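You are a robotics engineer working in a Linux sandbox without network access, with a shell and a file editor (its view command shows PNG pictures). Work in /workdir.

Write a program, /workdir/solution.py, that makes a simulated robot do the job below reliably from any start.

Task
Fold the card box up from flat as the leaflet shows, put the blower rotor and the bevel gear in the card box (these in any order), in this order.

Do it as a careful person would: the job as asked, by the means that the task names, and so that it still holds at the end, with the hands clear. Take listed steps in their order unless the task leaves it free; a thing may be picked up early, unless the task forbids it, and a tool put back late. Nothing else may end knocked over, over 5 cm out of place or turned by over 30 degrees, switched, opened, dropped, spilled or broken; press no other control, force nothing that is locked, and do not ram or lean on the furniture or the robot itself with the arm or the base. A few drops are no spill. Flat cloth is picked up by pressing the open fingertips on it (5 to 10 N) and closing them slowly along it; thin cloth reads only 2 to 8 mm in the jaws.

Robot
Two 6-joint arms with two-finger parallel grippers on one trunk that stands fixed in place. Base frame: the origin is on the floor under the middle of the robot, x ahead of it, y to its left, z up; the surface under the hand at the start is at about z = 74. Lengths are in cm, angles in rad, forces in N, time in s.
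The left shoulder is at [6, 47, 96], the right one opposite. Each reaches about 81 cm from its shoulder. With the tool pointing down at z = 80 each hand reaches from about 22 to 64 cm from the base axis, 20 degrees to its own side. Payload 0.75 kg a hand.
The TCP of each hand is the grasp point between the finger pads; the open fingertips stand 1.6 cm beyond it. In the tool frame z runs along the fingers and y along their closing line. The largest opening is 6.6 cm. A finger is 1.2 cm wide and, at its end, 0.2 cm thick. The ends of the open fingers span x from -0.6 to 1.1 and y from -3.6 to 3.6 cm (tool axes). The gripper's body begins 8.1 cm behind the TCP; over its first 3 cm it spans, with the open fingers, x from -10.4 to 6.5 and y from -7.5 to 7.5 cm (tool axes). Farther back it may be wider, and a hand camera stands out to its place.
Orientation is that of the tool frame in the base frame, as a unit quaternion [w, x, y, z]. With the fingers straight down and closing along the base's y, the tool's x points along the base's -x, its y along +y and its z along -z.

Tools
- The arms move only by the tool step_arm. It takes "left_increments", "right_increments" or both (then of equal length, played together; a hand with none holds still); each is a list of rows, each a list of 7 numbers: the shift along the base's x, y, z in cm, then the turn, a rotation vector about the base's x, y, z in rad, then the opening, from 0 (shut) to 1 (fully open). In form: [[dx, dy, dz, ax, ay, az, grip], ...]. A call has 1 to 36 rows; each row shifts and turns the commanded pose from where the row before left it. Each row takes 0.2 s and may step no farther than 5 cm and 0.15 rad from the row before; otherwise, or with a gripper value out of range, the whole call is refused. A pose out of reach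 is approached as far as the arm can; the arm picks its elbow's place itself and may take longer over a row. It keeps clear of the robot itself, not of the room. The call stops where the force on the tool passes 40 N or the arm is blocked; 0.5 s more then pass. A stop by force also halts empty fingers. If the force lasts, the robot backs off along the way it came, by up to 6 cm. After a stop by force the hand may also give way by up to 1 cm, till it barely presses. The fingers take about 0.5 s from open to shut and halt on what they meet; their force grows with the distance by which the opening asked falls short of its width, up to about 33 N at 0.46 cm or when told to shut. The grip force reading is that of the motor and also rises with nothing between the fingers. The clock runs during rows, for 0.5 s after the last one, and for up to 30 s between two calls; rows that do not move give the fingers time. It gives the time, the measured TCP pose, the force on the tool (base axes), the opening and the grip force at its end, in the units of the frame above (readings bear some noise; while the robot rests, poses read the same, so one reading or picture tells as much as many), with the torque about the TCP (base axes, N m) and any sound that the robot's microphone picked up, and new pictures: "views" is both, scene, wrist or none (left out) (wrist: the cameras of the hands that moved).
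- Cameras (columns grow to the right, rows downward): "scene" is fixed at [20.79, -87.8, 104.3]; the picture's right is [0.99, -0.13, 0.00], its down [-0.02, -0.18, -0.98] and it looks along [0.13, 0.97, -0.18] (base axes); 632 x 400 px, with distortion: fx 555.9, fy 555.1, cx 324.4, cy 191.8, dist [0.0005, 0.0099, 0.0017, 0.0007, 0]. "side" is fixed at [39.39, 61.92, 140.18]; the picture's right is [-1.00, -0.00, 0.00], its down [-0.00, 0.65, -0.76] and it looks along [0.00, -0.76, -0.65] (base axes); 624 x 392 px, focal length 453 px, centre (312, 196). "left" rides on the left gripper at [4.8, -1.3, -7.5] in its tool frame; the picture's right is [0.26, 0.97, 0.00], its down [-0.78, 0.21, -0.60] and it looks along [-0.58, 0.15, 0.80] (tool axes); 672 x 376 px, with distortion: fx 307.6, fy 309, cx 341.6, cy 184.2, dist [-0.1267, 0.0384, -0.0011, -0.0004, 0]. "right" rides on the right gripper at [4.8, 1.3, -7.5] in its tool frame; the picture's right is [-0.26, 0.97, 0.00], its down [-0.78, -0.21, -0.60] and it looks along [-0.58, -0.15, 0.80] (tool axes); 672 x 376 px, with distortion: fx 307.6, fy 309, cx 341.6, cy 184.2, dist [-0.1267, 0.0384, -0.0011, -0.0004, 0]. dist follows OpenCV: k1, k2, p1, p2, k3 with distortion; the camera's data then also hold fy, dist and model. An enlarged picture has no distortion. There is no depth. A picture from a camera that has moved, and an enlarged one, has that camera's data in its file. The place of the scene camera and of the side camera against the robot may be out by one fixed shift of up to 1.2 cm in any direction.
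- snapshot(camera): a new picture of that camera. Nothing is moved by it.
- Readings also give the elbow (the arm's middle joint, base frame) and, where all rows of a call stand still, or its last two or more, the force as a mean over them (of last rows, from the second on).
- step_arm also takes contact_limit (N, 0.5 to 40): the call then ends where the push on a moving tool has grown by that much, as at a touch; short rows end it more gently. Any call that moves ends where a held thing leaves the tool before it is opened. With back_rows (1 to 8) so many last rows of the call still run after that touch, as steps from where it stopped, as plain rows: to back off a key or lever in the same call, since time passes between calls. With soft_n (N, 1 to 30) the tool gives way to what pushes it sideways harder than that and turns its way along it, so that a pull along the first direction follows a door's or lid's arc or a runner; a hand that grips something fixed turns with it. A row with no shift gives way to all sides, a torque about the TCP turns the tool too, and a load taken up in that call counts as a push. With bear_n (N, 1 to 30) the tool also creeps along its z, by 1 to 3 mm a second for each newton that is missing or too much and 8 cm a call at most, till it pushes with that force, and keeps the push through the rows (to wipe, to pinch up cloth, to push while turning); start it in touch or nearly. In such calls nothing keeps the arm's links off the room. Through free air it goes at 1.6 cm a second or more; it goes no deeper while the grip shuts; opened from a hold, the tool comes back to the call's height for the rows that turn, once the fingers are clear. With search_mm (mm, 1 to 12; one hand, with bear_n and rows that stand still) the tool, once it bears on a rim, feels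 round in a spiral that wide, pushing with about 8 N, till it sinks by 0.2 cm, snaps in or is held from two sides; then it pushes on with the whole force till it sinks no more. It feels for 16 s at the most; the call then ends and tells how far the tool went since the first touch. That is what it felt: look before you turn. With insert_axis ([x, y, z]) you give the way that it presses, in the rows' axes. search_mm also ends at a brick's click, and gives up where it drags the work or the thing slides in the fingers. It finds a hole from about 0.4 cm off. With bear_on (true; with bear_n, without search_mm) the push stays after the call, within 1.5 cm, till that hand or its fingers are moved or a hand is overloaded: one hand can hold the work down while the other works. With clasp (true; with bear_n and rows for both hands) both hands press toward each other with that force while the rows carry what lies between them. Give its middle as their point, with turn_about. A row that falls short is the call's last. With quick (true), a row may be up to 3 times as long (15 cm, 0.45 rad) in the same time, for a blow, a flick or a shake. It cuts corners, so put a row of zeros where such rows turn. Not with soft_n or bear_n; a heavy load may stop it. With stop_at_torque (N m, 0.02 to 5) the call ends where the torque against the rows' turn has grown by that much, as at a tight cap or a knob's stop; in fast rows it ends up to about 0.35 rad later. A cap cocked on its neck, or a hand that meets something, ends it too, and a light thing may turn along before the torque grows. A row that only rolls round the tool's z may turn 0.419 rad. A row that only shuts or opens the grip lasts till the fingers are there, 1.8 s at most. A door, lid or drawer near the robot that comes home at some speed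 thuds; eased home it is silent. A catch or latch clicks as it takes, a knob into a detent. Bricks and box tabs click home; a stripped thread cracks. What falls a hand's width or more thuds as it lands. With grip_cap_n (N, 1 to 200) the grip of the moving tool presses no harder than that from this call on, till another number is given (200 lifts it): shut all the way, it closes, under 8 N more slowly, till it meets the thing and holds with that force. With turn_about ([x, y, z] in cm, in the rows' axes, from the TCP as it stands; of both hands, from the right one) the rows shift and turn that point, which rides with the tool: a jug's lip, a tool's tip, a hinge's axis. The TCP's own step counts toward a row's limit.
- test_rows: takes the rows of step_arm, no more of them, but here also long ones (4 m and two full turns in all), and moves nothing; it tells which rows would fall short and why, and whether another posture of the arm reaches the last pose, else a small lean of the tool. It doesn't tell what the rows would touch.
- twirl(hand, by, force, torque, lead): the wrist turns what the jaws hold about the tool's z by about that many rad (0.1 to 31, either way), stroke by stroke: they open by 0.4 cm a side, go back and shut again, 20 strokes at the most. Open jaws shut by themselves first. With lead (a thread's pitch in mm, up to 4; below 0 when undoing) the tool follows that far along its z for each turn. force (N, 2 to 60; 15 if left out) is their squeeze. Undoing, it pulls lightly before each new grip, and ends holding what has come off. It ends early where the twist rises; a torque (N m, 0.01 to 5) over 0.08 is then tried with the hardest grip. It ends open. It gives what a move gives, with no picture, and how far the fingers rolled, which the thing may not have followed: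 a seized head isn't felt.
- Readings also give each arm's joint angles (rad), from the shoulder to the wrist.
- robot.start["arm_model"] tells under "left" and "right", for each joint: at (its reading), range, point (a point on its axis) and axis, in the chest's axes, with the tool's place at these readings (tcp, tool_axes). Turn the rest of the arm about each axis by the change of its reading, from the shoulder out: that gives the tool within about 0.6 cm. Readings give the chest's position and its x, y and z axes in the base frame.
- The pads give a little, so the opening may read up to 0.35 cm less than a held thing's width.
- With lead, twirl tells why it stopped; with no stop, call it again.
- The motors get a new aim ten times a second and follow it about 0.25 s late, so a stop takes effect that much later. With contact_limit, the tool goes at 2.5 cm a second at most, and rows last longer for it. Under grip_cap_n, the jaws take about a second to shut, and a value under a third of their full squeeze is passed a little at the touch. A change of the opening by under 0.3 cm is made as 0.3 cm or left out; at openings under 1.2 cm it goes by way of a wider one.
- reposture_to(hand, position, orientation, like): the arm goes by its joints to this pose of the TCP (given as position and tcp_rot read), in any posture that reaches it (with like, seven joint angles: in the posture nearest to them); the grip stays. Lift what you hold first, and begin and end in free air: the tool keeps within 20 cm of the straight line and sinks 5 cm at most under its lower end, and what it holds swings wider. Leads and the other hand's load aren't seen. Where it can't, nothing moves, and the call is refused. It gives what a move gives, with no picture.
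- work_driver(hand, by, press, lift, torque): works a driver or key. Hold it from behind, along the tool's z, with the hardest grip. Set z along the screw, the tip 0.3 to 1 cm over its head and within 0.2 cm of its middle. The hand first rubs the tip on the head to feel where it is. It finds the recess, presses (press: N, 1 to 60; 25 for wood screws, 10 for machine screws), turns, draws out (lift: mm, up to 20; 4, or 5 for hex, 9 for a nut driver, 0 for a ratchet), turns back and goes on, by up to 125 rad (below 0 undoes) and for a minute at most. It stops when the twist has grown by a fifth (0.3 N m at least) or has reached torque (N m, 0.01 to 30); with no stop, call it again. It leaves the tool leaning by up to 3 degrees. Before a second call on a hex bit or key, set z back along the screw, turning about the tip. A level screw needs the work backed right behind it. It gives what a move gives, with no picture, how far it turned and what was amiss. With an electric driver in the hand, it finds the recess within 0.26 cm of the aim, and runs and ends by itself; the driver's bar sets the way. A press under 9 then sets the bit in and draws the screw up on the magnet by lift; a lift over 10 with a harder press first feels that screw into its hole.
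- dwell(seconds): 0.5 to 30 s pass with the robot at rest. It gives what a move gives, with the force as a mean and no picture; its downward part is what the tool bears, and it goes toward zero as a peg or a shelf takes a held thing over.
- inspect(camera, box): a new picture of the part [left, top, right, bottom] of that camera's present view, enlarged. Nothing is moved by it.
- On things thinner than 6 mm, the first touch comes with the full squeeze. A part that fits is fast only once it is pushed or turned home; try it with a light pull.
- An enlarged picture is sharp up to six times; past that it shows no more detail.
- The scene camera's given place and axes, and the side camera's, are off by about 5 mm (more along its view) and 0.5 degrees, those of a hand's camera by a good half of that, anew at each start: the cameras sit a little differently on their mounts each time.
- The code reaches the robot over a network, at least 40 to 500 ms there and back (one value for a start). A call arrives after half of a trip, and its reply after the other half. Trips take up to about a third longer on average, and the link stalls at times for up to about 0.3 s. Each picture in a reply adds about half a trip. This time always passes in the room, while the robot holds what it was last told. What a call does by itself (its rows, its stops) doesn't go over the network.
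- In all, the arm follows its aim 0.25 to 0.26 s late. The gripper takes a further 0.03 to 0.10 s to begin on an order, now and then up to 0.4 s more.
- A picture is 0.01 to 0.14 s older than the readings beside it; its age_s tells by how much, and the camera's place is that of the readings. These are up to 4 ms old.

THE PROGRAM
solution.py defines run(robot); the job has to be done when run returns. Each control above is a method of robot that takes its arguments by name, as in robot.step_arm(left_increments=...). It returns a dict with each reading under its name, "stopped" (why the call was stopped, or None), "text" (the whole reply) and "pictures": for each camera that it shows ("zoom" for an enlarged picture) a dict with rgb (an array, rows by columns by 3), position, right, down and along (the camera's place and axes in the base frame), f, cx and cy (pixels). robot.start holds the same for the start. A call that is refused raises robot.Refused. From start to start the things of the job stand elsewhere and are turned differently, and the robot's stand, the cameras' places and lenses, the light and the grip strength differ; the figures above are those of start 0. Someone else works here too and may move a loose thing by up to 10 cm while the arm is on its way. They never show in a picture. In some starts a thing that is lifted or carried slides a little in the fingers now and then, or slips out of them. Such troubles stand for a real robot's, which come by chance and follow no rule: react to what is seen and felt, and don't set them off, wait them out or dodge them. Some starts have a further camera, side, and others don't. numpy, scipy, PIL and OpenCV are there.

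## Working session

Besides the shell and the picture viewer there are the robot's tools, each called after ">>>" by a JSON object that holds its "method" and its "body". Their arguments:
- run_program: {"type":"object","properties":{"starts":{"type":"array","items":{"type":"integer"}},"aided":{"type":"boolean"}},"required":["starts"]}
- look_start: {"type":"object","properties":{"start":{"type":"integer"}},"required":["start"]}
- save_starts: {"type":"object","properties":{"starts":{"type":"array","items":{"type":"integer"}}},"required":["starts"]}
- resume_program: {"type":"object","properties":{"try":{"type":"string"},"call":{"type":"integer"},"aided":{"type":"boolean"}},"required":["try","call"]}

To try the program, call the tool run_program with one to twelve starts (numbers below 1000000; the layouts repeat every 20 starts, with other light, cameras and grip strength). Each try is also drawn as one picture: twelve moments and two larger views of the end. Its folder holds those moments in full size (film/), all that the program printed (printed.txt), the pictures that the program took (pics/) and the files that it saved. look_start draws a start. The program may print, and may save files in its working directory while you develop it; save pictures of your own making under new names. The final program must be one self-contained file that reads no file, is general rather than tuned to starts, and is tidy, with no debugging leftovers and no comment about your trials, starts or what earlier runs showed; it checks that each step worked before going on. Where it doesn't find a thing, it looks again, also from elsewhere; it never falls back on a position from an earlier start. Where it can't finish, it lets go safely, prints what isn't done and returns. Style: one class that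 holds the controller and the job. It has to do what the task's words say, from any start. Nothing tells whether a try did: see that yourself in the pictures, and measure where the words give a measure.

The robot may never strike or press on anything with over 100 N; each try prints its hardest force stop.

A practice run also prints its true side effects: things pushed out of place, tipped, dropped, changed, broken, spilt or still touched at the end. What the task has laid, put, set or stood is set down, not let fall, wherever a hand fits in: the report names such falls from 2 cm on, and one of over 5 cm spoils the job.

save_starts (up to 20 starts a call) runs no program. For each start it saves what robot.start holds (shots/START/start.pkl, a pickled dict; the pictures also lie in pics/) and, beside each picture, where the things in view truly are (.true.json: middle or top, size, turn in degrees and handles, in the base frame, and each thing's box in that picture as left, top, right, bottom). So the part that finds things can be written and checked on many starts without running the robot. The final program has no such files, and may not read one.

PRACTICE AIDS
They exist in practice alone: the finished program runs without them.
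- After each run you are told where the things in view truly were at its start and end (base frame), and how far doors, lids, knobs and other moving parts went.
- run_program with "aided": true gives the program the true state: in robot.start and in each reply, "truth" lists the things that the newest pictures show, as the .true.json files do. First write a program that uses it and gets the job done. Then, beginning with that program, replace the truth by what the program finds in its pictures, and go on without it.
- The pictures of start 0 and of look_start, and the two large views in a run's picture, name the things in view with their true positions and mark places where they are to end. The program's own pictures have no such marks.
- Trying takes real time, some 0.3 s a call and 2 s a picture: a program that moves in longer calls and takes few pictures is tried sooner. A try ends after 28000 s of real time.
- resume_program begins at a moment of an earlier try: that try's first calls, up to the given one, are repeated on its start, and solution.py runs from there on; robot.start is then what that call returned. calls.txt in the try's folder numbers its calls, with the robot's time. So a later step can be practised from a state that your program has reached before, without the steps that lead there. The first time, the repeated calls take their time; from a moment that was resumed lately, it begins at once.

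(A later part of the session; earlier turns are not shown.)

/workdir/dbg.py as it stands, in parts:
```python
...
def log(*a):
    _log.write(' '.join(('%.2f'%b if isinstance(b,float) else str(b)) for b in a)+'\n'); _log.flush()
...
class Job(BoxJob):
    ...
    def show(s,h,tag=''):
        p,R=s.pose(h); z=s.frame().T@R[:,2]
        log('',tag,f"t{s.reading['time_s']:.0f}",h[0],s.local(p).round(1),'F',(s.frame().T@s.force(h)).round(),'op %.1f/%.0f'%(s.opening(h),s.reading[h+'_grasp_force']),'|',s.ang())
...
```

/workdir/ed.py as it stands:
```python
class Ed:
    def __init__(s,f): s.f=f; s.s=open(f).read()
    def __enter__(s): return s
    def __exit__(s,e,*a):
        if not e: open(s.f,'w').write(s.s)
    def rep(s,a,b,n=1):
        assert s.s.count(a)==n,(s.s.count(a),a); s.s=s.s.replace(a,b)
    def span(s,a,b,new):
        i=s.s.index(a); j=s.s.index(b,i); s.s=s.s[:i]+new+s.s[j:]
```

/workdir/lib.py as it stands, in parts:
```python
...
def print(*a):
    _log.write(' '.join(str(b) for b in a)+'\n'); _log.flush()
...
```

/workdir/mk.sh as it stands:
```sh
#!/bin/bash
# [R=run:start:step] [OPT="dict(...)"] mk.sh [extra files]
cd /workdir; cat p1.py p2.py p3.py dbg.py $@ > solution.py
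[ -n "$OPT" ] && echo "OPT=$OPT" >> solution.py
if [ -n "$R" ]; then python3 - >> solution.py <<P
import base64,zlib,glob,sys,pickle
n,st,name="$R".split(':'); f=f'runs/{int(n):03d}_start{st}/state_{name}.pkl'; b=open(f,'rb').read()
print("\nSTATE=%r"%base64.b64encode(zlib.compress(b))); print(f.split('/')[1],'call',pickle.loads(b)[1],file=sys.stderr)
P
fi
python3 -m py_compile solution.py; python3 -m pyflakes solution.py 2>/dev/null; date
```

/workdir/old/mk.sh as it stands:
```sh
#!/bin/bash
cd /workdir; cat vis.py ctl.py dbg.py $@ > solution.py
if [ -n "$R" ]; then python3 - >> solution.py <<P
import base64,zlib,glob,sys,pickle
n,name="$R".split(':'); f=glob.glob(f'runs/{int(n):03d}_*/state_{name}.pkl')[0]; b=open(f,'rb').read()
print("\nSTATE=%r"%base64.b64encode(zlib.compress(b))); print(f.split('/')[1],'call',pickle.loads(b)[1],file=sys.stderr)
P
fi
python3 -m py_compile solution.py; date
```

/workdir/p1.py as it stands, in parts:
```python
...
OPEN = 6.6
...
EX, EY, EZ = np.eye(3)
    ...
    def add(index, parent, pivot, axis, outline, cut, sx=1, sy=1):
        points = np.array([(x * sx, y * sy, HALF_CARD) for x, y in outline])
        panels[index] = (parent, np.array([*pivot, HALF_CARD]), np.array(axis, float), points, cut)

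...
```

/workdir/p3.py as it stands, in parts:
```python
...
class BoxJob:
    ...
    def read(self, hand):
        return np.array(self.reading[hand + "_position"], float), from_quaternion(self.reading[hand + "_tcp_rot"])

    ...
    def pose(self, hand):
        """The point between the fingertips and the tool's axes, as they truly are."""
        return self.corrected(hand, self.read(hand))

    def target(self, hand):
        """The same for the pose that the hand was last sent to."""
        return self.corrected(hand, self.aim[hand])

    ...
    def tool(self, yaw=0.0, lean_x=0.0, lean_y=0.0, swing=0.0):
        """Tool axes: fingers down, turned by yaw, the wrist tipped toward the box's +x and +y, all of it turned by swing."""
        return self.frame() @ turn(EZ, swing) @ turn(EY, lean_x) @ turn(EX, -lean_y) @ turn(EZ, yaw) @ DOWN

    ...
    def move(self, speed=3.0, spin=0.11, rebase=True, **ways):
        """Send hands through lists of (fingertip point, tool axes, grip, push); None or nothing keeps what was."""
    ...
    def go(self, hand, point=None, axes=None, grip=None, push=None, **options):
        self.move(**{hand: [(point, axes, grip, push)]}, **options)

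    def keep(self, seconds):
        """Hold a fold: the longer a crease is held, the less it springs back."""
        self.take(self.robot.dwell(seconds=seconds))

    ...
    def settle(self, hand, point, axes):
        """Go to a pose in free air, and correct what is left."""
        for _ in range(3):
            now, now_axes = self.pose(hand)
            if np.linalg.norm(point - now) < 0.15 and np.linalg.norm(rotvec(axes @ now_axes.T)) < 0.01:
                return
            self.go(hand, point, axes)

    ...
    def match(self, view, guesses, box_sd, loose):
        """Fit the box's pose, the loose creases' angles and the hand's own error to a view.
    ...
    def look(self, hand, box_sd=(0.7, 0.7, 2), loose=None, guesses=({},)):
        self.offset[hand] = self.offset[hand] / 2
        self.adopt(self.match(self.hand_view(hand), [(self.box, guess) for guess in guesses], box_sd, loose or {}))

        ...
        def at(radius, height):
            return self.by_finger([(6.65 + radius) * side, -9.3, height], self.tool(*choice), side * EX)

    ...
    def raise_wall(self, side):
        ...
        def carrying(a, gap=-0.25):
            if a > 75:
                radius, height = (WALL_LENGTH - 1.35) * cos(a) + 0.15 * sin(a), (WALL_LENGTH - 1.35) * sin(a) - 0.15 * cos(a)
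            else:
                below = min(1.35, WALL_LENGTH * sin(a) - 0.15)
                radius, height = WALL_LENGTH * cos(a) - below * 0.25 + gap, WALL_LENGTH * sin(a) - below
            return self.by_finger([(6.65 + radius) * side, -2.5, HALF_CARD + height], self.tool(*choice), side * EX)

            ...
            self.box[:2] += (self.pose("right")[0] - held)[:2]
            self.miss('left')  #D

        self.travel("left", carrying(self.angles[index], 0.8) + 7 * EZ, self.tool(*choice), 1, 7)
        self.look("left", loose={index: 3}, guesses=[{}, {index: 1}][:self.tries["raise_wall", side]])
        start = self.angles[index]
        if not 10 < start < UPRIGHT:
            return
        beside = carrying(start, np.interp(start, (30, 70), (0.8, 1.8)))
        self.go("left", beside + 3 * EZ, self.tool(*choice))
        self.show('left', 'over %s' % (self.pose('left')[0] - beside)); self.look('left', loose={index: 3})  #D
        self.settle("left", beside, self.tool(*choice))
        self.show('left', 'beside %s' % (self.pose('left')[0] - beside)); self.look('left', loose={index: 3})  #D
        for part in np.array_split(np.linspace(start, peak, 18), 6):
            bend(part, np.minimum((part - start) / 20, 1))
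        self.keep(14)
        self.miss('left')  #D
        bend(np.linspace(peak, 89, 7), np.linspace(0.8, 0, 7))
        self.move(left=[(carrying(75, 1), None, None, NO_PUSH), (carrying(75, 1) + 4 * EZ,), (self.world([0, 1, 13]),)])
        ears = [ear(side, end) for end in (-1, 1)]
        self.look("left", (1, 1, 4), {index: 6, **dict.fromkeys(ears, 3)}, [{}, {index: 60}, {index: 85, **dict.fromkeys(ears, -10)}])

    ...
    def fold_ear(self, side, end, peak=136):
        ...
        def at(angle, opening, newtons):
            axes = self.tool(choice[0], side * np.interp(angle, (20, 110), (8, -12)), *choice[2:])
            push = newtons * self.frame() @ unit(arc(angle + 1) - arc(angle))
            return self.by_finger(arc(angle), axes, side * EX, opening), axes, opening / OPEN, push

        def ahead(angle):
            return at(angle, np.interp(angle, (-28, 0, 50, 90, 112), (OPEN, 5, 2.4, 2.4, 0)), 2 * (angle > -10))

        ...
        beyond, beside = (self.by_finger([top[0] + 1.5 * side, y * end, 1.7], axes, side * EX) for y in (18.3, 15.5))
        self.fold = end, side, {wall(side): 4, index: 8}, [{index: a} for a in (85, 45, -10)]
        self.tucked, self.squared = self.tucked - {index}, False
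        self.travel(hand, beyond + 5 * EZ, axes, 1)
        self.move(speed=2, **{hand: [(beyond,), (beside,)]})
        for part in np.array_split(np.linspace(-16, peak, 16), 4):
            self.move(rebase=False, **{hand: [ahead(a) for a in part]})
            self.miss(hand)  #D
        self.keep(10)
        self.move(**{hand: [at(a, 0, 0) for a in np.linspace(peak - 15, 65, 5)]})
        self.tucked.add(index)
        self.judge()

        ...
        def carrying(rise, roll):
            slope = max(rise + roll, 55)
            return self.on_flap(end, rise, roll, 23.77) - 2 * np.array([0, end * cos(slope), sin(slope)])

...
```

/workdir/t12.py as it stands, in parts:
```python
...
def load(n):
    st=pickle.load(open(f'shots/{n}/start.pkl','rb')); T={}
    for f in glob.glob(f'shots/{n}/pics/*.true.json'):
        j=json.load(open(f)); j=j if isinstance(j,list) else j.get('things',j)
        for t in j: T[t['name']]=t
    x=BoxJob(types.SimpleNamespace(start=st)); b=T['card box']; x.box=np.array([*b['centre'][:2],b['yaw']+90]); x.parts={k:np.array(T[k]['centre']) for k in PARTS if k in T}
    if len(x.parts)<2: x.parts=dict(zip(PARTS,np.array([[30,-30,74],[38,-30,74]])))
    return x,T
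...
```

View /workdir/v/a.png

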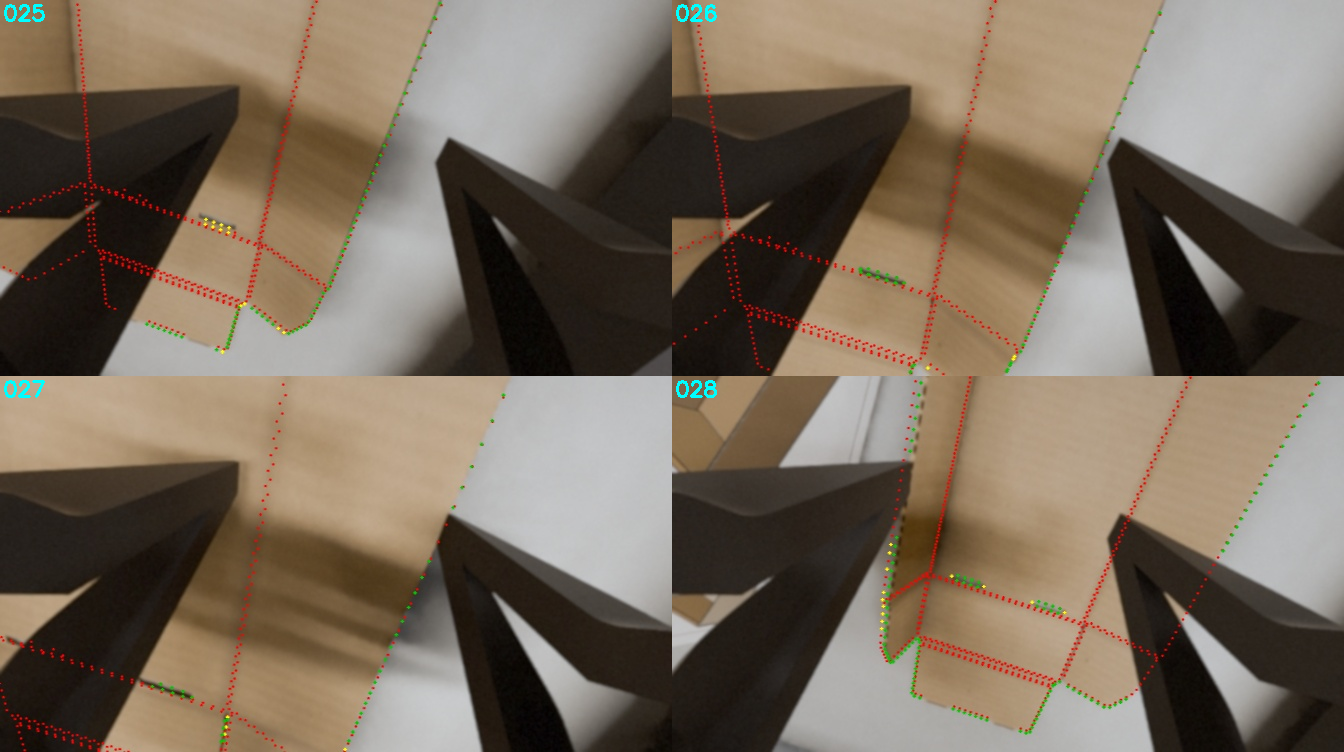

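```bash
cd /workdir; python3 - <<'E'
from ed import Ed
with Ed('p3.py') as e:
    e.span("""        beside = carrying(start, np.interp(start, (30, 70), (0.8, 1.8)))""","""        for part in np.array_split(np.linspace(start, peak, 18), 6):""",
"""        gap = np.interp(start, (30, 70), (1.0, 1.8))
        self.go("left", carrying(start, gap + 0.8) + 3.2 * EZ, self.tool(*choice))
        self.look("left", (0.5, 0.5, 0.5))
        self.settle("left", carrying(start, gap), self.tool(*choice))
        self.show('left', 'beside')  #D
""")
E
grep -n -A14 'STEP 12 fold_ear 1 -1' runs/088_start29/log.txt | cut -c1-220; grep -n -A14 'STEP 12 fold_ear 1 -1' runs/088_start57/log.txt | cut -c1-220;  grep -n -A11 'STEP 12 fold_ear 1 -1' runs/088_start30/log.txt | cut -c1-220; grep -A11 'fold_ear 1 -1' runs/087_start31/log.txt | cut -c1-220; R=88:21:9 OPT="dict(until='fold')" ./mk.sh
```

```text
136:STEP 12 fold_ear 1 -1 call 196 t371 | F77 B87 rf90 lf90 rb-13 lb91 box[37.4 13.5 -2. ] t0
137- carried t376 l [7.8 2.6 3. ] F [ 4. -3.  4.] op 0.2/31 | F77 B87 rf90 lf90 rb-13 lb91 Lo1 box[31.8 16.5 -2. ] t0
138- look32 r 13+97/132 box [-0.4  0.9  1.2] dz -0.15 w [-0.6  2.1 -2.4] F75 B87 rf90 lf87 rb-12 lb84
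139- axes right (-90, -12, -12, 0)
140-   m[-0.3 -0.1 -0.4] [8 7 -4] [3.4 -14.5 1.8] H[0.1 0.3 -0.1] [3 -1 6] [7.2 3.3 3.0] F77 B88 rf90 lf90 rb17 lb91 Lo1 box[31.7 16.6 -2. ] t0
141-   m[-0.2 0.1 -0.3] [5 6 -4] [2.1 -12.4 2.0] H[-0.0 0.3 -0.1] [3 -1 6] [7.2 3.2 3.0] F77 B87 rf90 lf90 rb60 lb91 Lo1 box[31.6 16.7 -2. ] t0
142-   m[1.5 -1.1 -0.5] [-3 -13 2] [1.6 -11.4 1.8] H[0.7 1.5 -0.1] [2 5 8] [7.0 3.3 3.0] F77 B91 rf90 lf90 rb72 lb91 Lo0 box[32.7 17.3  1. ] t0
143-   m[2.4 -2.0 -0.6] [-11 -29 5] [1.3 -10.7 1.7] H[1.9 3.2 -0.1] [4 15 8] [6.9 3.2 3.0] F77 B92 rf97 lf90 rb80 lb91 box[34.6 18.2  9. ] t0
144-  # ['stops so far: 1', 'stopped in row 7 (right hand): the arm was blocked; the commanded pose is now the measured one']
145-    ~r n4 d[-1.4  2.2  0.3] max0.7 F[ 5.  6. -4.] push[-1.  2.  0.] at[  2.  -13.1   2. ]
146-    ~r n4 d[-0.1  3.1 -0.5] max0.9 F[ -3. -13.   2.] push[ 0.  2. -0.] at[  3.2 -11.4   1.8]
147-    ~r n4 d[3.3 1.9 0.1] max1.0 F[-11. -29.   5.] push[ 1.  1. -0.] at[ 6.2 -9.4  1.7]
148-    ~r n5 d[-1.2 -5.3  0.3] max1.7 F[6. 4. 0.] push[0. 0. 0.] at[  4.7 -14.    1.7]
149-    ~r n9 d[-2.3  5.8 14.7] max3.1 F[0. 1. 1.] push[0. 0. 0.] at[  3.5 -14.1   5.7]
150-FAILED RuntimeError('a move was stopped') ['fold_ear:1053', 'judge:743', 'view_end:738', 'travel:683', 'move:646'] F77 B87 rf90 lf90 rb37 lb91 Lo1 box[31.8 17.  -2. ] t1
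136:STEP 12 fold_ear 1 -1 call 200 t358 | F78 B90 rf86 lf86 rb-12 lb89 box[37.9 13.1 -2. ] t0
137- carried t362 l [7.3 2.7 3.6] F [ 4. -4.  4.] op 0.2/21 | F78 B89 rf86 lf86 rb-12 lb89 box[31.9 16.7 -1. ] t0
138- look32 r 15+76/132 box [-0.1  0.3  1.1] dz -0.09 w [ 2.1  2.1 -4.7] F76 B90 rf81 lf84 rb-11 lb84
139- axes right (-90, -12, -12, 0)
140-   m[-0.6 0.1 -0.6] [7 7 -4] [3.3 -15.0 1.6] H[0.1 0.2 -0.0] [2 -2 6] [6.7 3.1 3.6] F78 B89 rf86 lf86 rb16 lb89 box[31.8 16.8 -1. ] t0
141-   m[-0.5 0.2 -0.6] [5 5 -3] [2.3 -12.9 1.8] H[0.0 0.1 -0.0] [2 -1 6] [6.8 3.1 3.6] F78 B89 rf86 lf86 rb58 lb89 box[31.6 16.9 -2. ] t0
142-   m[1.2 -1.2 -0.7] [-5 -20 1] [1.8 -12.1 1.6] H[0.7 1.2 0.0] [3 6 9] [6.6 3.1 3.6] F78 B92 rf86 lf86 rb69 lb89 box[32.6 17.6  1. ] t0
143-   m[2.3 -2.0 -0.7] [-11 -28 3] [1.7 -11.4 1.6] H[1.9 3.0 -0.0] [5 15 9] [6.5 3.1 3.6] F78 B92 rf95 lf86 rb78 lb89 box[34.4 18.5  9. ] t0
144-  # ['stops so far: 1', 'stopped in row 7 (right hand): the arm was blocked; the commanded pose is now the measured one']
145-    ~r n4 d[-1.5  2.2  0.3] max0.7 F[ 5.  6. -3.] push[-1.  2.  0.] at[  1.6 -13.1   1.8]
146-    ~r n4 d[-0.1  3.  -0.5] max0.9 F[ -5. -20.   1.] push[ 0.  2. -0.] at[  2.9 -11.4   1.6]
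147-    ~r n4 d[3.2 2.  0.1] max1.1 F[-10. -28.   3.] push[ 1.  1. -0.] at[ 6.1 -9.5  1.6]
148-    ~r n5 d[-1.1 -5.3  0.3] max1.6 F[6. 5. 0.] push[0. 0. 0.] at[  4.  -13.5   1.5]
149-    ~r n9 d[-1.5  5.3 14.9] max3.2 F[1. 0. 2.] push[0. 0. 0.] at[  3.  -13.5   6.1]
150-FAILED RuntimeError('a move was stopped') ['fold_ear:1053', 'judge:743', 'view_end:738', 'travel:683', 'move:646'] F78 B88 rf86 lf86 rb36 lb89 Lo1 box[31.7 17.3 -1. ] t1
136:STEP 12 fold_ear 1 -1 call 193 t339 | F79 B90 rf93 lf87 rb-10 lb87 box[38.5 15.   1. ] t0
137- carried t343 l [7.  2.5 3.6] F [ 3. -2.  6.] op 0.2/33 | F79 B90 rf93 lf87 rb-10 lb87 box[31.9 16.  -1. ] t0
138- look32 r 12+98/126 box [-0.5  1.   1.6] dz -0.12 w [ 0.2  2.6 -1.6] F77 B90 rf85 lf85 rb-9 lb85
139- axes right (-90, -12, -12, 0)
140-   m[-0.6 -0.1 -0.6] [8 8 -4] [3.2 -14.5 1.7] H[-0.0 0.1 0.0] [1 -1 7] [6.4 3.5 3.6] F79 B90 rf93 lf87 rb20 lb87 box[31.7 16.2 -1. ] t0
141-   m[-0.7 0.2 -0.6] [5 7 -3] [1.8 -12.1 1.7] H[-0.1 0.1 0.0] [3 -1 5] [6.4 3.7 3.6] F79 B90 rf93 lf87 rb69 lb87 box[31.6 16.2 -2. ] t0
142-   m[-0.1 0.6 0.3] [-3 -9 2] [1.8 -8.8 2.7] H[-0.1 0.1 0.0] [3 -1 7] [6.4 3.7 3.6] F79 B90 rf93 lf87 rb121 lb87 box[31.6 16.2 -2. ] t0
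143-   m[0.2 0.5 0.5] [-6 -9 1] [4.0 -6.0 2.8] H[-0.1 0.1 0.0] [2 -2 7] [6.3 3.7 3.6] F79 B90 rf93 lf87 rb157 lb87 box[31.6 16.2 -2. ] t0
144- look33 r 11+100/106 11+109/94 13+110/95 box [-0.4  1.2  1.7] dz -0.11 w [ 0.6  2.3 -1.6] F77 B89 rf85 lf85 rb93 lb85
145-STEP 13 square_walls -1 call 207 t371 | F79 B90 rf93 lf87 rb95 lb87 box[31.6 16.2 -2. ] t0
146- carried t373 l [6.8 2.3 3.6] F [ 2. -1.  5.] op 0.2/32 | F79 B90 rf93 lf87 rb95 lb87 box[31.6 16.2 -2. ] t0
147- look34 r 19+73/78 box [-0.5  1.2  1.6] dz -0.03 w [ 0.2  1.9 -1.6] F77 B90 rf85 lf85 rb93 lb85
STEP 13 fold_ear 1 -1 call 219 t375 | F80 B89 rf88 lf87 rb-12 lb86 box[38.4 11.6  2. ] t0
 carried t379 l [6.3 3.8 3.4] F [ 6. -4.  4.] op 0.2/28 | F80 B89 rf88 lf87 rb-12 lb85 box[31.4 11.7  2. ] t0
 look34 r 22+82/100 box [ 0.6 -0.3 -0.8] dz -0.00 w [ 3.1 -0.8  1.8] F77 B90 rf88 lf86 rb4 lb85
 axes right (-90, -12, -12, 0)
   m[-0.6 0.1 -0.4] [7 5 -4] [3.9 -15.5 1.8] H[0.1 0.1 0.0] [4 -2 6] [6.3 3.4 3.4] F80 B89 rf88 lf87 rb14 lb85 box[31.2 11.8  1. ] t0
   m[-0.4 0.1 -0.4] [6 5 -3] [2.8 -13.6 1.9] H[0.0 0.1 0.0] [4 -2 6] [6.3 3.5 3.4] F80 B89 rf88 lf87 rb58 lb85 box[31.1 11.9  0. ] t0
   m[1.2 -1.4 -0.7] [-5 -17 -0] [2.1 -12.7 1.7] H[0.6 1.0 0.0] [3 5 9] [6.2 3.4 3.4] F80 B92 rf88 lf87 rb72 lb85 box[32.  12.4  4. ] t0
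   m[2.2 -2.5 -0.6] [-10 -26 4] [2.1 -12.3 1.6] H[1.8 2.6 -0.0] [3 14 11] [6.1 3.4 3.3] F80 B92 rf95 lf87 rb79 lb85 box[33.7 13.3 11. ] t0
 look35 r 10+112/114 11+111/111 12+120/107 box [0.6 0.3 0.2] dz -0.59 w [ 5.4 -1.4  1.8] F77 B89 rf88 lf86 rb41 lb85
STEP 14 fold_ear 1 -1 call 233 t408 | F80 B89 rf88 lf87 rb38 lb85 Lo2 box[30.8 12.   0. ] t2
 carried t410 l [5.8 3.2 3.4] F [ 1. -1.  5.] op 0.2/28 | F80 B89 rf88 lf87 rb38 lb85 Lo2 box[30.8 12.   0. ] t2
 look36 r 13+90/112 box [0.8 0.4 0.1] dz -0.50 w [ 5.6 -1.5  1.8] F76 B90 rf88 lf86 rb40 lb85
 axes right (-90, -12, -12, 0)
   m[-0.6 0.4 -0.2] [5 6 -3] [3.7 -14.6 2.0] H[-0.2 0.4 -0.0] [0 -0 4] [6.4 3.4 3.3] F80 B88 rf88 lf87 rb62 lb85 Lo1 box[30.8 12.1  1. ] t1
   m[-0.4 0.7 0.0] [5 7 -3] [2.4 -12.4 2.4] H[-0.2 0.4 -0.1] [1 -0 4] [6.4 3.3 3.2] F80 B88 rf88 lf87 rb84 lb85 Lo1 box[30.8 12.2  1. ] t1
   m[0.3 0.7 0.5] [-3 -8 2] [2.6 -9.4 2.8] H[-0.2 0.4 -0.1] [1 0 5] [6.4 3.3 3.2] F80 B88 rf88 lf87 rb130 lb85 Lo1 box[30.8 12.2  1. ] t1
   m[0.6 0.4 0.6] [-6 -9 2] [5.1 -6.9 2.9] H[-0.2 0.4 -0.1] [1 -0 4] [6.4 3.3 3.2] F80 B88 rf88 lf87 rb162 lb85 Lo1 box[30.8 12.2  1. ] t1
 look37 r 14+82/100 14+92/98 16+93/99 box [ 0.9 -0.  -0.7] dz -0.10 w [ 3.9 -1.3  1.8] F76 B90 rf88 lf86 rb85 lb85
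STEP 15 square_walls -1 call 246 t439 | F80 B88 rf88 lf87 rb98 lb85 Lo1 box[30.7 12.2  1. ] t0
 carried t441 l [5.5 3.5 3.2] F [-0.  0.  3.] op 0.2/28 | F80 B88 rf88 lf87 rb98 lb85 Lo1 box[30.7 12.2  1. ] t0
 look38 r 16+85/75 box [ 0.8 -0.3 -0.8] dz -0.05 w [ 3.5 -1.4  1.8] F77 B90 rf88 lf86 rb85 lb85
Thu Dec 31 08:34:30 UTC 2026088_start21 call 135
```

>>> {"method": "resume_program", "body": {"try": "088_start21", "call": 135, "aided": true}}

```text
start 21: the program ran to its end; ended at 280 s after 34 calls; force stops 0; side effects: none; picture: runs/090_start21/film.png
truly, at the start (base frame, cm): card box middle [38.7, 23.0, 74.1], turned -101.0 degrees; blower rotor middle [25.9, -7.7, 75.7], turned -149.0 degrees; card box inside top [39.1, 22.9, 74.3], turned -101.0 degrees; bevel gear middle [30.0, -14.5, 75.6], turned -149.0 degrees; card box right inner wall middle [34.8, 2.4, 74.1], turned to 0.0 degrees (shut 90.0, open 0.0); order tray middle [28.0, -11.1, 74.6], turned -149.0 degrees; card box right wall top middle [35.4, 5.8, 74.1], turned to 0.0 degrees (shut 90.0, open 0.0); card box right front ear middle [26.7, 11.6, 74.1], turned to 0.0 degrees (shut 90.0, open 0.0); card box right outer wall middle [36.1, 9.2, 74.1], turned to 0.0 degrees (shut 90.0, open 0.0); card box left wall top middle [42.1, 40.1, 74.1], turned to 0.0 degrees (shut 90.0, open 0.0); card box left inner wall middle [42.7, 43.5, 74.1], turned to 0.0 degrees (shut 90.0, open 0.0); card box left outer wall middle [41.4, 36.7, 74.1], turned to 0.0 degrees (shut 90.0, open 0.0); card box right back ear middle [45.7, 7.9, 74.1], turned to 0.0 degrees (shut 90.0, open 0.0); card box left back ear middle [50.8, 34.4, 74.1], turned to 0.0 degrees (shut 90.0, open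 0.0); card box left front ear middle [31.8, 38.0, 74.1], turned to 0.0 degrees (shut 90.0, open 0.0); card box front wall middle [29.1, 24.8, 74.1], turned to 0.0 degrees (shut 90.0, open 0.0)
truly, at the end (base frame, cm): card box middle [40.4, 19.6, 74.1], turned -88.0 degrees; blower rotor middle [25.9, -7.7, 75.7], turned -149.0 degrees; card box inside top [40.8, 19.6, 74.3], turned -88.0 degrees; bevel gear middle [30.0, -14.5, 75.6], turned -149.0 degrees; card box right inner wall middle [41.4, -1.3, 74.2], turned to -0.0 degrees (shut 90.0, open 0.0); card box left front ear middle [32.3, 32.6, 77.1], turned to -15.7 degrees (shut 90.0, open 0.0); card box right wall top middle [41.2, 2.1, 74.2], turned to 0.3 degrees (shut 90.0, open 0.0); card box front wall middle [33.7, 19.3, 77.3], turned to 87.7 degrees (shut 90.0, open 0.0); card box left back ear middle [46.8, 33.4, 77.2], turned to -0.8 degrees (shut 90.0, open 0.0); card box right front ear middle [33.5, 5.9, 77.1], turned to -15.7 degrees (shut 90.0, open 0.0); card box right back ear middle [48.0, 6.4, 77.2], turned to -0.8 degrees (shut 90.0, open 0.0); card box left outer wall middle [39.8, 33.6, 74.2], turned to 0.0 degrees (shut 90.0, open 0.0); card box back wall middle [47.4, 19.9, 77.3], turned to 84.4 degrees (shut 90.0, open 0.0); card box right outer wall middle [41.1, 5.6, 74.2], turned to 0.0 degrees (shut 90.0, open 0.0); card box left wall top middle [39.7, 37.1, 74.2], turned to 0.1 degrees (shut 90.0, open 0.0); order tray middle [28.0, -11.1, 74.6], turned -149.0 degrees
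truly, parts that move: card box right inner wall turns from 90 (shut) to 0 (open) degrees: 0 at the start, 0 to 0 on the way, -0 at the end; card box right wall top turns from 90 (shut) to 0 (open) degrees: 0 at the start, 0 to 0.3 on the way, 0.3 at the end; card box right front ear turns from 90 (shut) to 0 (open) degrees: 0 at the start, -32.2 to 0.6 on the way, -15.7 at the end; card box right outer wall turns from 90 (shut) to 0 (open) degrees: 0 at the start, 0 to 1.9 on the way, 0 at the end; card box left wall top turns from 90 (shut) to 0 (open) degrees: 0 at the start, 0 to 0.1 on the way, 0.1 at the end; card box left inner wall turns from 90 (shut) to 0 (open) degrees: 0 at the start, 0 to 0 on the way, -0 at the end; card box left outer wall turns from 90 (shut) to 0 (open) degrees: 0 at the start, 0 to 0 on the way, 0 at the end; card box right back ear turns from 90 (shut) to 0 (open) degrees: 0 at the start, -0.8 to 0 on the way, -0.8 at the end
```

```bash
cd /workdir; python3 - <<'E'
import glob,re,numpy as np,collections
R=collections.defaultdict(list)
for f in glob.glob('runs/08[3-8]_start*/log.txt'):
    t=open(f).read()
    for blk in t.split('STEP ')[1:]:
        m=re.match(r'\d+ fold_ear (-?1) (-?1)',blk)
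        if not m: continue
        ms=re.findall(r'   m\[([^\]]*)\].*',blk); ls=[l for l in blk.split('\n') if l.startswith('   m[')]
        if len(ms)<4: continue
        n={('-1','1'):'lf',('1','1'):'lb',('-1','-1'):'rf',('1','-1'):'rb'}[m.groups()]
        g=lambda l:float((re.findall(' '+n+r'(-?\d+)',l) or [0])[0])
        R[n].append((round(np.linalg.norm(np.array(ms[3].split(),float)),1),g(ls[1]),g(ls[3]),f[5:16]))
for n,v in R.items():
    v.sort(); print(n,len(v),[x[:3] for x in v[::4]],v[-6:]); print('   chunk2',sorted(x[1] for x in v))
E
```

```text
lf 29 [(np.float64(0.4), 64.0, 144.0), (np.float64(0.5), 66.0, 153.0), (np.float64(0.5), 72.0, 145.0), (np.float64(0.6), 66.0, 146.0), (np.float64(0.6), 69.0, 151.0), (np.float64(0.6), 72.0, 147.0), (np.float64(0.7), 68.0, 146.0), (np.float64(0.9), 84.0, 151.0)] [(np.float64(0.7), 66.0, 151.0, '087_start27'), (np.float64(0.7), 68.0, 146.0, '088_start30'), (np.float64(0.7), 72.0, 149.0, '087_start25'), (np.float64(0.7), 73.0, 141.0, '083_start18'), (np.float64(0.7), 73.0, 146.0, '083_start4/'), (np.float64(0.9), 84.0, 151.0, '086_start18')]
   chunk2 [63.0, 64.0, 64.0, 64.0, 65.0, 66.0, 66.0, 66.0, 67.0, 67.0, 68.0, 69.0, 69.0, 69.0, 69.0, 70.0, 70.0, 70.0, 71.0, 71.0, 71.0, 72.0, 72.0, 72.0, 73.0, 73.0, 73.0, 84.0, 84.0]
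lb 27 [(np.float64(0.2), 78.0, 149.0), (np.float64(0.4), 70.0, 150.0), (np.float64(0.5), 65.0, 144.0), (np.float64(0.5), 70.0, 143.0), (np.float64(0.5), 74.0, 151.0), (np.float64(0.6), 69.0, 150.0), (np.float64(0.7), 65.0, 145.0)] [(np.float64(0.6), 74.0, 154.0, '083_start9/'), (np.float64(0.6), 74.0, 154.0, '088_start46'), (np.float64(0.7), 64.0, 144.0, '083_start11'), (np.float64(0.7), 65.0, 145.0, '088_start47'), (np.float64(0.7), 68.0, 148.0, '088_start57'), (np.float64(0.7), 70.0, 151.0, '083_start12')]
   chunk2 [60.0, 62.0, 64.0, 64.0, 65.0, 65.0, 65.0, 65.0, 66.0, 66.0, 66.0, 67.0, 67.0, 68.0, 69.0, 70.0, 70.0, 70.0, 70.0, 70.0, 71.0, 72.0, 73.0, 74.0, 74.0, 74.0, 78.0]
rf 30 [(np.float64(0.7), 68.0, 140.0), (np.float64(0.9), 62.0, 149.0), (np.float64(1.0), 62.0, 154.0), (np.float64(1.0), 72.0, 155.0), (np.float64(1.1), 68.0, 149.0), (np.float64(1.2), 66.0, 145.0), (np.float64(1.2), 71.0, 147.0), (np.float64(1.2), 86.0, 153.0)] [(np.float64(1.2), 71.0, 147.0, '083_start18'), (np.float64(1.2), 71.0, 152.0, '083_start19'), (np.float64(1.2), 73.0, 150.0, '083_start9/'), (np.float64(1.2), 73.0, 156.0, '083_start10'), (np.float64(1.2), 86.0, 153.0, '088_start29'), (np.float64(1.3), 73.0, 150.0, '088_start29')]
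   chunk2 [61.0, 62.0, 62.0, 64.0, 66.0, 66.0, 66.0, 67.0, 67.0, 68.0, 68.0, 68.0, 68.0, 69.0, 69.0, 70.0, 70.0, 71.0, 71.0, 71.0, 71.0, 72.0, 72.0, 72.0, 73.0, 73.0, 73.0, 86.0, 86.0, 90.0]
rb 31 [(np.float64(0.5), 60.0, 142.0), (np.float64(0.6), 63.0, 154.0), (np.float64(0.6), 68.0, 154.0), (np.float64(0.6), 74.0, 148.0), (np.float64(0.7), 67.0, 156.0), (np.float64(0.8), 67.0, 155.0), (np.float64(0.8), 71.0, 155.0), (np.float64(3.1), 58.0, 78.0)] [(np.float64(0.8), 71.0, 157.0, '083_start9/'), (np.float64(0.9), 84.0, 162.0, '087_start31'), (np.float64(1.0), 73.0, 153.0, '088_start29'), (np.float64(3.1), 58.0, 78.0, '088_start57'), (np.float64(3.2), 60.0, 80.0, '088_start29'), (np.float64(3.4), 58.0, 79.0, '087_start31')]
   chunk2 [52.0, 58.0, 58.0, 58.0, 60.0, 60.0, 60.0, 63.0, 64.0, 64.0, 65.0, 66.0, 67.0, 67.0, 67.0, 68.0, 69.0, 69.0, 69.0, 69.0, 69.0, 70.0, 70.0, 71.0, 71.0, 71.0, 72.0, 73.0, 73.0, 74.0, 84.0]
```

```bash
cd /workdir; python3 - <<'E'
from ed import Ed
with Ed('p3.py') as e:
    e.rep("np.interp(angle, (-28, 0, 50, 90, 112), (OPEN, 5, 2.4, 2.4, 0))","np.interp(angle, (-28, 0, 50, 86, 116), (OPEN, 5, 3.3, 3.3, 0))")
    e.rep("""        self.keep(10)
        self.move(**{hand: [at(a, 0, 0) for a in np.linspace(peak - 15, 65, 5)]})
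        self.tucked.add(index)
""","""        went_round = np.linalg.norm(self.pose(hand)[0] - self.target(hand)[0]) < 2
        self.keep(10)
        self.move(**{hand: [at(a, 1.5 * (a < 70), 0) for a in np.linspace(peak - 15, 65, 5)]})
        if went_round:
            self.tucked.add(index)
""")
E
R=88:29:12 OPT="dict(until='crease')" ./mk.sh; grep -n 'STEP\|tray' runs/088_start23/log.txt | cut -c1-150
```

```text
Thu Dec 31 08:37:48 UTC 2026
1:STEP 1 survey  call 0 t0 |  box[26.  19.8 24. ] t0
9:STEP 2 slide_blank  call 6 t4 |  box[26.  19.8 24. ] t0
14:STEP 3 survey  call 17 t29 |  box[32.1 16.5  2. ] t0
22:STEP 4 open_wall 1 call 25 t41 |  box[32.4 16.5  3. ] t0
46:STEP 5 raise_wall 1 call 58 t84 | B22 rf1 box[31.4 16.7  6. ] t0
61:STEP 6 straighten 39.0 call 80 t128 | B89 rf1 rb-19 lb-19 box[31.3 16.6  7. ] t0
67:STEP 7 open_wall -1 call 90 t145 | B88 rf1 rb-19 lb-19 box[38.8 12.5 -1. ] t0
91:STEP 8 raise_wall -1 call 122 t178 | F24 B88 rf-1 rb-19 lb-19 box[38.3 12.1  1. ] t0
106:STEP 9 fold_ear -1 1 call 146 t224 | F88 B88 rf-13 lf-13 rb-19 lb-19 box[39.  12.2 -2. ] t0
115:STEP 10 fold_ear 1 1 call 159 t253 | F82 B88 rf-13 lf92 rb-19 lb-19 box[39.  12.2 -2. ] t0
124:STEP 11 fold_ear -1 -1 call 171 t281 | F82 B79 rf-13 lf92 rb-19 lb90 box[39.1 12.2 -2. ] t0
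136:STEP 12 fold_ear 1 -1 call 190 t320 | F79 B88 rf91 lf92 rb-19 lb90 box[37.  13.6 -1. ] t0
145:STEP 13 square_walls -1 call 204 t351 | F79 B87 rf91 lf92 rb90 lb90 Lo1 box[31.5 17.6 -2. ] t0
150:STEP 14 crease_flap -1 call 211 t361 | F88 B88 rf91 lf92 rb90 lb90 Lo1 box[31.6 17.6 -1. ] t0
163:STEP 15 roll_flap -1 call 231 t398 | F88 B87 rf91 lf92 rb90 lb90 Ro50 Rt33 Ri2 box[33.1  9.7 -2. ] t0
177:STEP 16 crease_flap 1 call 251 t434 | F87 B87 rf90 lf92 rb90 lb90 Ro90 Rt90 Ri90 box[33.2  9.7 -2. ] t0
193:STEP 17 roll_flap 1 call 277 t481 | F87 B88 rf90 lf92 rb90 lb90 Ro90 Rt90 Ri90 Lo50 Lt28 Li2 box[32.1  6.2  0. ] t0
207:STEP 18 pick_part blower rotor call 298 t518 | F87 B87 rf90 lf90 rb90 lb90 Ro90 Rt90 Ri90 Lo90 Lt88 Li92 box[32.3  5.9  0. ] t0
215:STEP 19 place_part blower rotor call 313 t538 | F87 B87 rf90 lf90 rb90 lb90 Ro90 Rt89 Ri90 Lo90 Lt88 Li92 box[32.3  5.9  0. ] t0
219:STEP 20 pick_part bevel gear call 321 t552 | F87 B87 rf90 lf90 rb90 lb90 Ro90 Rt89 Ri90 Lo90 Lt88 Li92 box[32.3  6.   0. ] t0
227:STEP 21 place_part bevel gear call 332 t567 | F87 B87 rf90 lf90 rb90 lb90 Ro90 Rt89 Ri90 Lo90 Lt88 Li92 box[32.3  6.   0. ] t0088_start29 call 196
```

>>> {"method": "resume_program", "body": {"try": "088_start29", "call": 196, "aided": true}}

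```text
start 29: the program ran to its end; ended at 419 s after 21 calls; force stops 0; side effects: om box back is still touched; picture: runs/091_start29/film.png
truly, at the start (base frame, cm): card box middle [34.0, 18.8, 74.1], turned -67.0 degrees; blower rotor middle [38.0, -21.7, 75.7], turned -68.0 degrees; card box inside top [34.4, 19.0, 74.3], turned -67.0 degrees; bevel gear middle [45.4, -18.6, 75.6], turned -68.0 degrees; card box back wall middle [43.0, 22.7, 74.1], turned to 0.0 degrees (shut 90.0, open 0.0); order tray middle [41.7, -20.1, 74.6], turned -68.0 degrees; card box left outer wall middle [28.5, 31.7, 74.1], turned to 0.0 degrees (shut 90.0, open 0.0); card box front wall middle [24.9, 15.0, 74.1], turned to 0.0 degrees (shut 90.0, open 0.0); card box left back ear middle [37.6, 35.0, 74.1], turned to 0.0 degrees (shut 90.0, open 0.0); card box right inner wall middle [42.1, -0.4, 74.1], turned to 0.0 degrees (shut 90.0, open 0.0); card box right outer wall middle [39.4, 6.0, 74.1], turned to 0.0 degrees (shut 90.0, open 0.0); card box left wall top middle [27.2, 35.0, 74.1], turned to 0.0 degrees (shut 90.0, open 0.0); card box right front ear middle [30.3, 2.7, 74.1], turned to 0.0 degrees (shut 90.0, open 0.0); card box right back ear middle [48.2, 10.2, 74.1], turned to 0.0 degrees (shut 90.0, open 0.0); card box left front ear middle [19.8, 27.5, 74.1], turned to 0.0 degrees (shut 90.0, open 0.0); card box right wall top middle [40.8, 2.7, 74.1], turned to 0.0 degrees (shut 90.0, open 0.0)
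truly, at the end (base frame, cm): card box middle [31.6, 16.7, 74.2], turned -92.0 degrees; blower rotor middle [38.0, -21.7, 75.7], turned -68.0 degrees; card box inside top [32.0, 16.6, 74.3], turned -92.0 degrees; bevel gear middle [45.4, -18.6, 75.6], turned -68.0 degrees; card box back wall middle [38.4, 16.4, 77.3], turned to 87.5 degrees (shut 90.0, open 0.0); card box left back ear middle [35.8, 27.0, 77.3], turned to 90.6 degrees (shut 90.0, open 0.0); card box right front ear middle [27.4, 6.3, 77.3], turned to 89.8 degrees (shut 90.0, open 0.0); card box front wall middle [24.8, 16.9, 77.3], turned to 87.1 degrees (shut 90.0, open 0.0); card box right back ear middle [35.1, 6.4, 77.3], turned to 97.6 degrees (shut 90.0, open 0.0); card box left front ear middle [28.2, 27.3, 77.3], turned to 90.2 degrees (shut 90.0, open 0.0); card box left outer wall middle [32.1, 30.7, 74.2], turned to 0.8 degrees (shut 90.0, open 0.0); card box right outer wall middle [31.1, 2.7, 74.2], turned to 0.0 degrees (shut 90.0, open 0.0); card box right wall top middle [31.0, -0.8, 74.2], turned to 0.3 degrees (shut 90.0, open 0.0); card box left wall top middle [32.2, 34.1, 74.2], turned to 0.1 degrees (shut 90.0, open 0.0); card box right inner wall middle [30.9, -4.2, 74.2], turned to -0.0 degrees (shut 90.0, open 0.0); card box left inner wall middle [32.3, 37.6, 74.3], turned to -0.1 degrees (shut 90.0, open 0.0)
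truly, parts that move: card box back wall turns from 90 (shut) to 0 (open) degrees: 0 at the start, 0 to 147 on the way, 87.5 at the end; card box left outer wall turns from 90 (shut) to 0 (open) degrees: 0 at the start, 0 to 0.8 on the way, 0.8 at the end; card box front wall turns from 90 (shut) to 0 (open) degrees: 0 at the start, 0 to 145.3 on the way, 87.1 at the end; card box left back ear turns from 90 (shut) to 0 (open) degrees: 0 at the start, -27.9 to 152.2 on the way, 90.6 at the end; card box right inner wall turns from 90 (shut) to 0 (open) degrees: 0 at the start, 0 to 0 on the way, -0 at the end; card box right outer wall turns from 90 (shut) to 0 (open) degrees: 0 at the start, 0 to 3.1 on the way, 0 at the end; card box left wall top turns from 90 (shut) to 0 (open) degrees: 0 at the start, 0 to 0.2 on the way, 0.1 at the end; card box right front ear turns from 90 (shut) to 0 (open) degrees: 0 at the start, -24.8 to 150.6 on the way, 89.8 at the end
```

```bash
cd /workdir; cat > t30.py <<'E'
import pickle,glob,sys,re,numpy as np
for d in sys.argv[1:]:
    names={int(m[0]):m[1] for m in re.findall(r'STEP (\d+) (.*?) call',open(d+'/log.txt').read())}
    last=None; out=[]
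    for k in sorted(names):
        s=pickle.load(open(f'{d}/state_{k}.pkl','rb'))[0]; t=s['T'].get('order tray')
        if t:
            p=np.r_[t['centre'][:2],t['yaw']]
            if last is None or np.linalg.norm((p-last)[:2])>.25: out.append(f"{names.get(k-1)}: {p if last is None else (p-last).round(1)}")
            last=p
    print(d,out)
E
python3 t30.py runs/088_start* runs/087_start*; sed -n '/roll_flap -1/,/crease_flap 1/p' runs/088_start32/log.txt | cut -c1-200;  sed -n '/pick_part blower/,/place_part/p' runs/088_start23/log.txt | cut -c1-200
```

```text
runs/088_start21 ['None: [  28.   -11.1 -149. ]']
runs/088_start22 ['None: [ 38.1 -12.2 -86. ]', 'pick_part blower rotor: [0.2 0.3 1. ]', 'pick_part bevel gear: [ 0.7 -0.2 -1. ]']
runs/088_start23 ['None: [ 25.4 -16.2  -3. ]', 'slide_blank : [-0.1 -0.5  0. ]', 'straighten 39.0: [  1.2  -2.3 -13. ]', 'open_wall -1: [-0.1 -0.4 -1. ]', 'pick_part blower rotor: [ 0.5 -0.3  0. ]', 'pick_part bevel gear: [ 0.  -0.9 -1. ]']
runs/088_start29 ['None: [ 41.7 -20.1 -68. ]', 'pick_part blower rotor: [0.8 0.1 1. ]', 'pick_part bevel gear: [0.9 0.1 0. ]']
runs/088_start30 ['None: [  35.3  -18.  -112. ]', 'pick_part bevel gear: [0.7 0.1 0. ]']
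runs/088_start32 ['None: [  27.3  -18.4 -107. ]', 'pick_part bevel gear: [0.4 1.3 1. ]']
runs/088_start46 ['None: [  36.3  -29.1 -148. ]']
runs/088_start47 ['survey : [ 30.7 -31.2 -64. ]', 'pick_part bevel gear: [-0.8  0.   0. ]']
runs/088_start57 ['None: [ 31.7 -29.4  45. ]', 'pick_part blower rotor: [0.3 0.  0. ]', 'pick_part bevel gear: [ 0.3  0.3 -1. ]']
runs/088_start58 ['survey : [ 36.5 -25.1 -79. ]', 'pick_part blower rotor: [1.  0.2 0. ]', 'pick_part bevel gear: [0.5 0.1 0. ]']
runs/087_start20 ['None: [  35.9  -26.  -102. ]', 'pick_part blower rotor: [-0.8 -0.1  0. ]', 'pick_part bevel gear: [-0.7  0.2 -1. ]']
runs/087_start25 ['None: [ 43.5 -24.1 -79. ]', 'pick_part blower rotor: [-0.9 -0.1  0. ]', 'pick_part bevel gear: [-0.8  0.1  0. ]']
runs/087_start26 ['None: [  36.3  -29.1 -148. ]']
runs/087_start27 ['None: [ 30.7 -31.2 -64. ]']
runs/087_start28 ['None: [ 30.7 -23.2 -97. ]', 'pick_part bevel gear: [-0.9  0.1 -1. ]']
runs/087_start31 ['None: [  33.8  -35.2 -168. ]', 'pick_part blower rotor: [ 0.9 -0.1 -3. ]', 'pick_part bevel gear: [0.7 0.1 2. ]']
runs/087_start33 ['None: [  25.9   -7.3 -100. ]', 'open_wall 1: [-0.1 -0.6  1. ]', 'pick_part bevel gear: [0.  0.5 2. ]']
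runs/087_start34 ['None: [ 22.3 -13.6 179. ]', 'open_wall -1: [-0.2 -0.2  1. ]', 'pick_part bevel gear: [-0.1 -0.7 -1. ]']
runs/087_start37 ['None: [ 31.7 -29.4  45. ]']
runs/087_start38 ['None: [ 36.5 -25.1 -79. ]']
STEP 16 roll_flap -1 call 263 t456 | F84 B87 rf87 lf90 rb89 lb90 Ro50 Rt27 Ri2 Lo0 box[31.2  9.9  0. ] t0
 carried t459 l [7.6 3.1 3.3] F [-1. -1.  6.] op 0.2/33 | F84 B87 rf87 lf90 rb89 lb90 Ro50 Rt27 Ri2 Lo1 box[33.  10.1 -1. ] t0
 look41 r 14+158/92 box [-0.7 -0.1  0.9] dz -0.22 w [-1.   2.2 -0.1] F86 B86 rf85 lf84 rb88 lb83 Ro51 Rt24 Ri3
 axes right (0, 0, -3)
 look42 r 13+141/43 box [-0.5  0.2  0.7] dz -0.12 w [-0.4  2.  -0.1] F86 B86 rf85 lf84 rb88 lb83 Ro51 Rt24 Ri3
   m[0.0 0.1 -0.3] [-5 -10 2] [-0.4 -10.7 7.6] H[-0.1 0.1 -0.0] [-1 -1 6] [7.0 3.2 3.3] F84 B87 rf90 lf90 rb90 lb90 Ro90 Rt60 Ri9 Lo1 box[33.  10.1 -1. ] t0
   m[0.3 -0.4 0.1] [0 2 6] [-0.1 -9.8 4.1] H[-0.1 0.1 -0.0] [-1 0 6] [7.0 3.2 3.3] F86 B87 rf90 lf90 rb90 lb90 Ro88 Rt98 Ri34 Lo1 box[33.  10.1 -1. ] t0
   m[0.3 -0.1 0.1] [4 11 4] [-0.3 -9.9 2.7] H[-0.2 0.0 -0.0] [-1 -2 6] [7.0 3.1 3.2] F86 B87 rf90 lf90 rb90 lb90 Ro89 Rt98 Ri63 Lo1 box[33. 10.  0.] t0
 shut t478 r [  0.4 -10.2   1.7] F [1. 1. 8.] op 1.8/33 | F86 B87 rf90 lf90 rb90 lb90 Ro89 Rt81 Ri87 Lo1 box[32.9  9.8  0. ] t0
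 shut t483 r [ -3.2 -10.    1.4] F [ 5.  9. -0.] op 0.8/33 | F86 B87 rf90 lf90 rb90 lb90 Ro90 Rt70 Ri110 Lo1 box[33.2 10.4 -1. ] t0
 down t485 r [ -3.2 -10.1   1.4] F [ 2.  1. 12.] op 0.9/12 | F86 B87 rf90 lf90 rb90 lb90 Ro90 Rt71 Ri109 Lo1 box[33.2 10.3 -1. ] t0
 shut t491 r [  3.2 -10.2   1.9] F [-5. -6.  2.] op 0.9/33 | F86 B87 rf90 lf90 rb90 lb90 Ro90 Rt77 Ri103 Lo1 box[33.2 10.4 -1. ] t0
 down t493 r [  3.2 -10.2   1.9] F [-2. -3. 15.] op 0.9/11 | F86 B87 rf90 lf90 rb90 lb90 Ro90 Rt80 Ri101 Lo1 box[33.2 10.4 -1. ] t0
  # ['heard: click, click']
 look43 r 21+244/62 box [-0.6 -0.   0.4] dz -0.25 w [-0.4  2.  -0.1] F86 B86 rf85 lf84 rb88 lb83 Ro91 Rt85 Ri95
 axes right (-90, 0, -4)
 top t508 r [ -0.2 -10.6   6.4] F [ 3.  5. 17.] op 0.0/26 | F86 B87 rf90 lf90 rb90 lb90 Ro90 Rt80 Ri99 Lo1 box[33.2 10.4 -1. ] t0
STEP 17 crease_flap 1 call 293 t510 | F86 B87 rf90 lf90 rb90 lb90 Ro90 Rt81 Ri98 Lo1 box[33.2 10.4 -1. ] t0
STEP 18 pick_part blower rotor call 298 t518 | F87 B87 rf90 lf90 rb90 lb90 Ro90 Rt90 Ri90 Lo90 Lt88 Li92 box[32.3  5.9  0. ] t0
 axes right (-90, 0, -15)
 axes right (-90, 0, -15, 90)
 part blower rotor 0.97 [ 25.1  -22.02  74.  ] [25.3, -23.2, 75.7]
 part blower rotor 0.98 [ 25.17 -22.55  74.  ] [25.3, -23.2, 75.7]
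 touch [-0.17  0.15  0.64] t534 r [ -6.8 -27.8   0.6] F [-5. -6. 18.] op 6.0/0 | F87 B87 rf90 lf90 rb90 lb90 Ro90 Rt89 Ri90 Lo90 Lt88 Li92 box[32.3  5.9  0. ] t0
 gripped [ 0.34 -0.06  0.69] t537 r [ -6.3 -28.    0.7] F [-2. -1. -0.] op 4.2/19 | F87 B87 rf90 lf90 rb90 lb90 Ro90 Rt89 Ri90 Lo90 Lt88 Li92 box[32.3  5.9  0. ] t0
 pic 52
STEP 19 place_part blower rotor call 313 t538 | F87 B87 rf90 lf90 rb90 lb90 Ro90 Rt89 Ri90 Lo90 Lt88 Li92 box[32.3  5.9  0. ] t0
```

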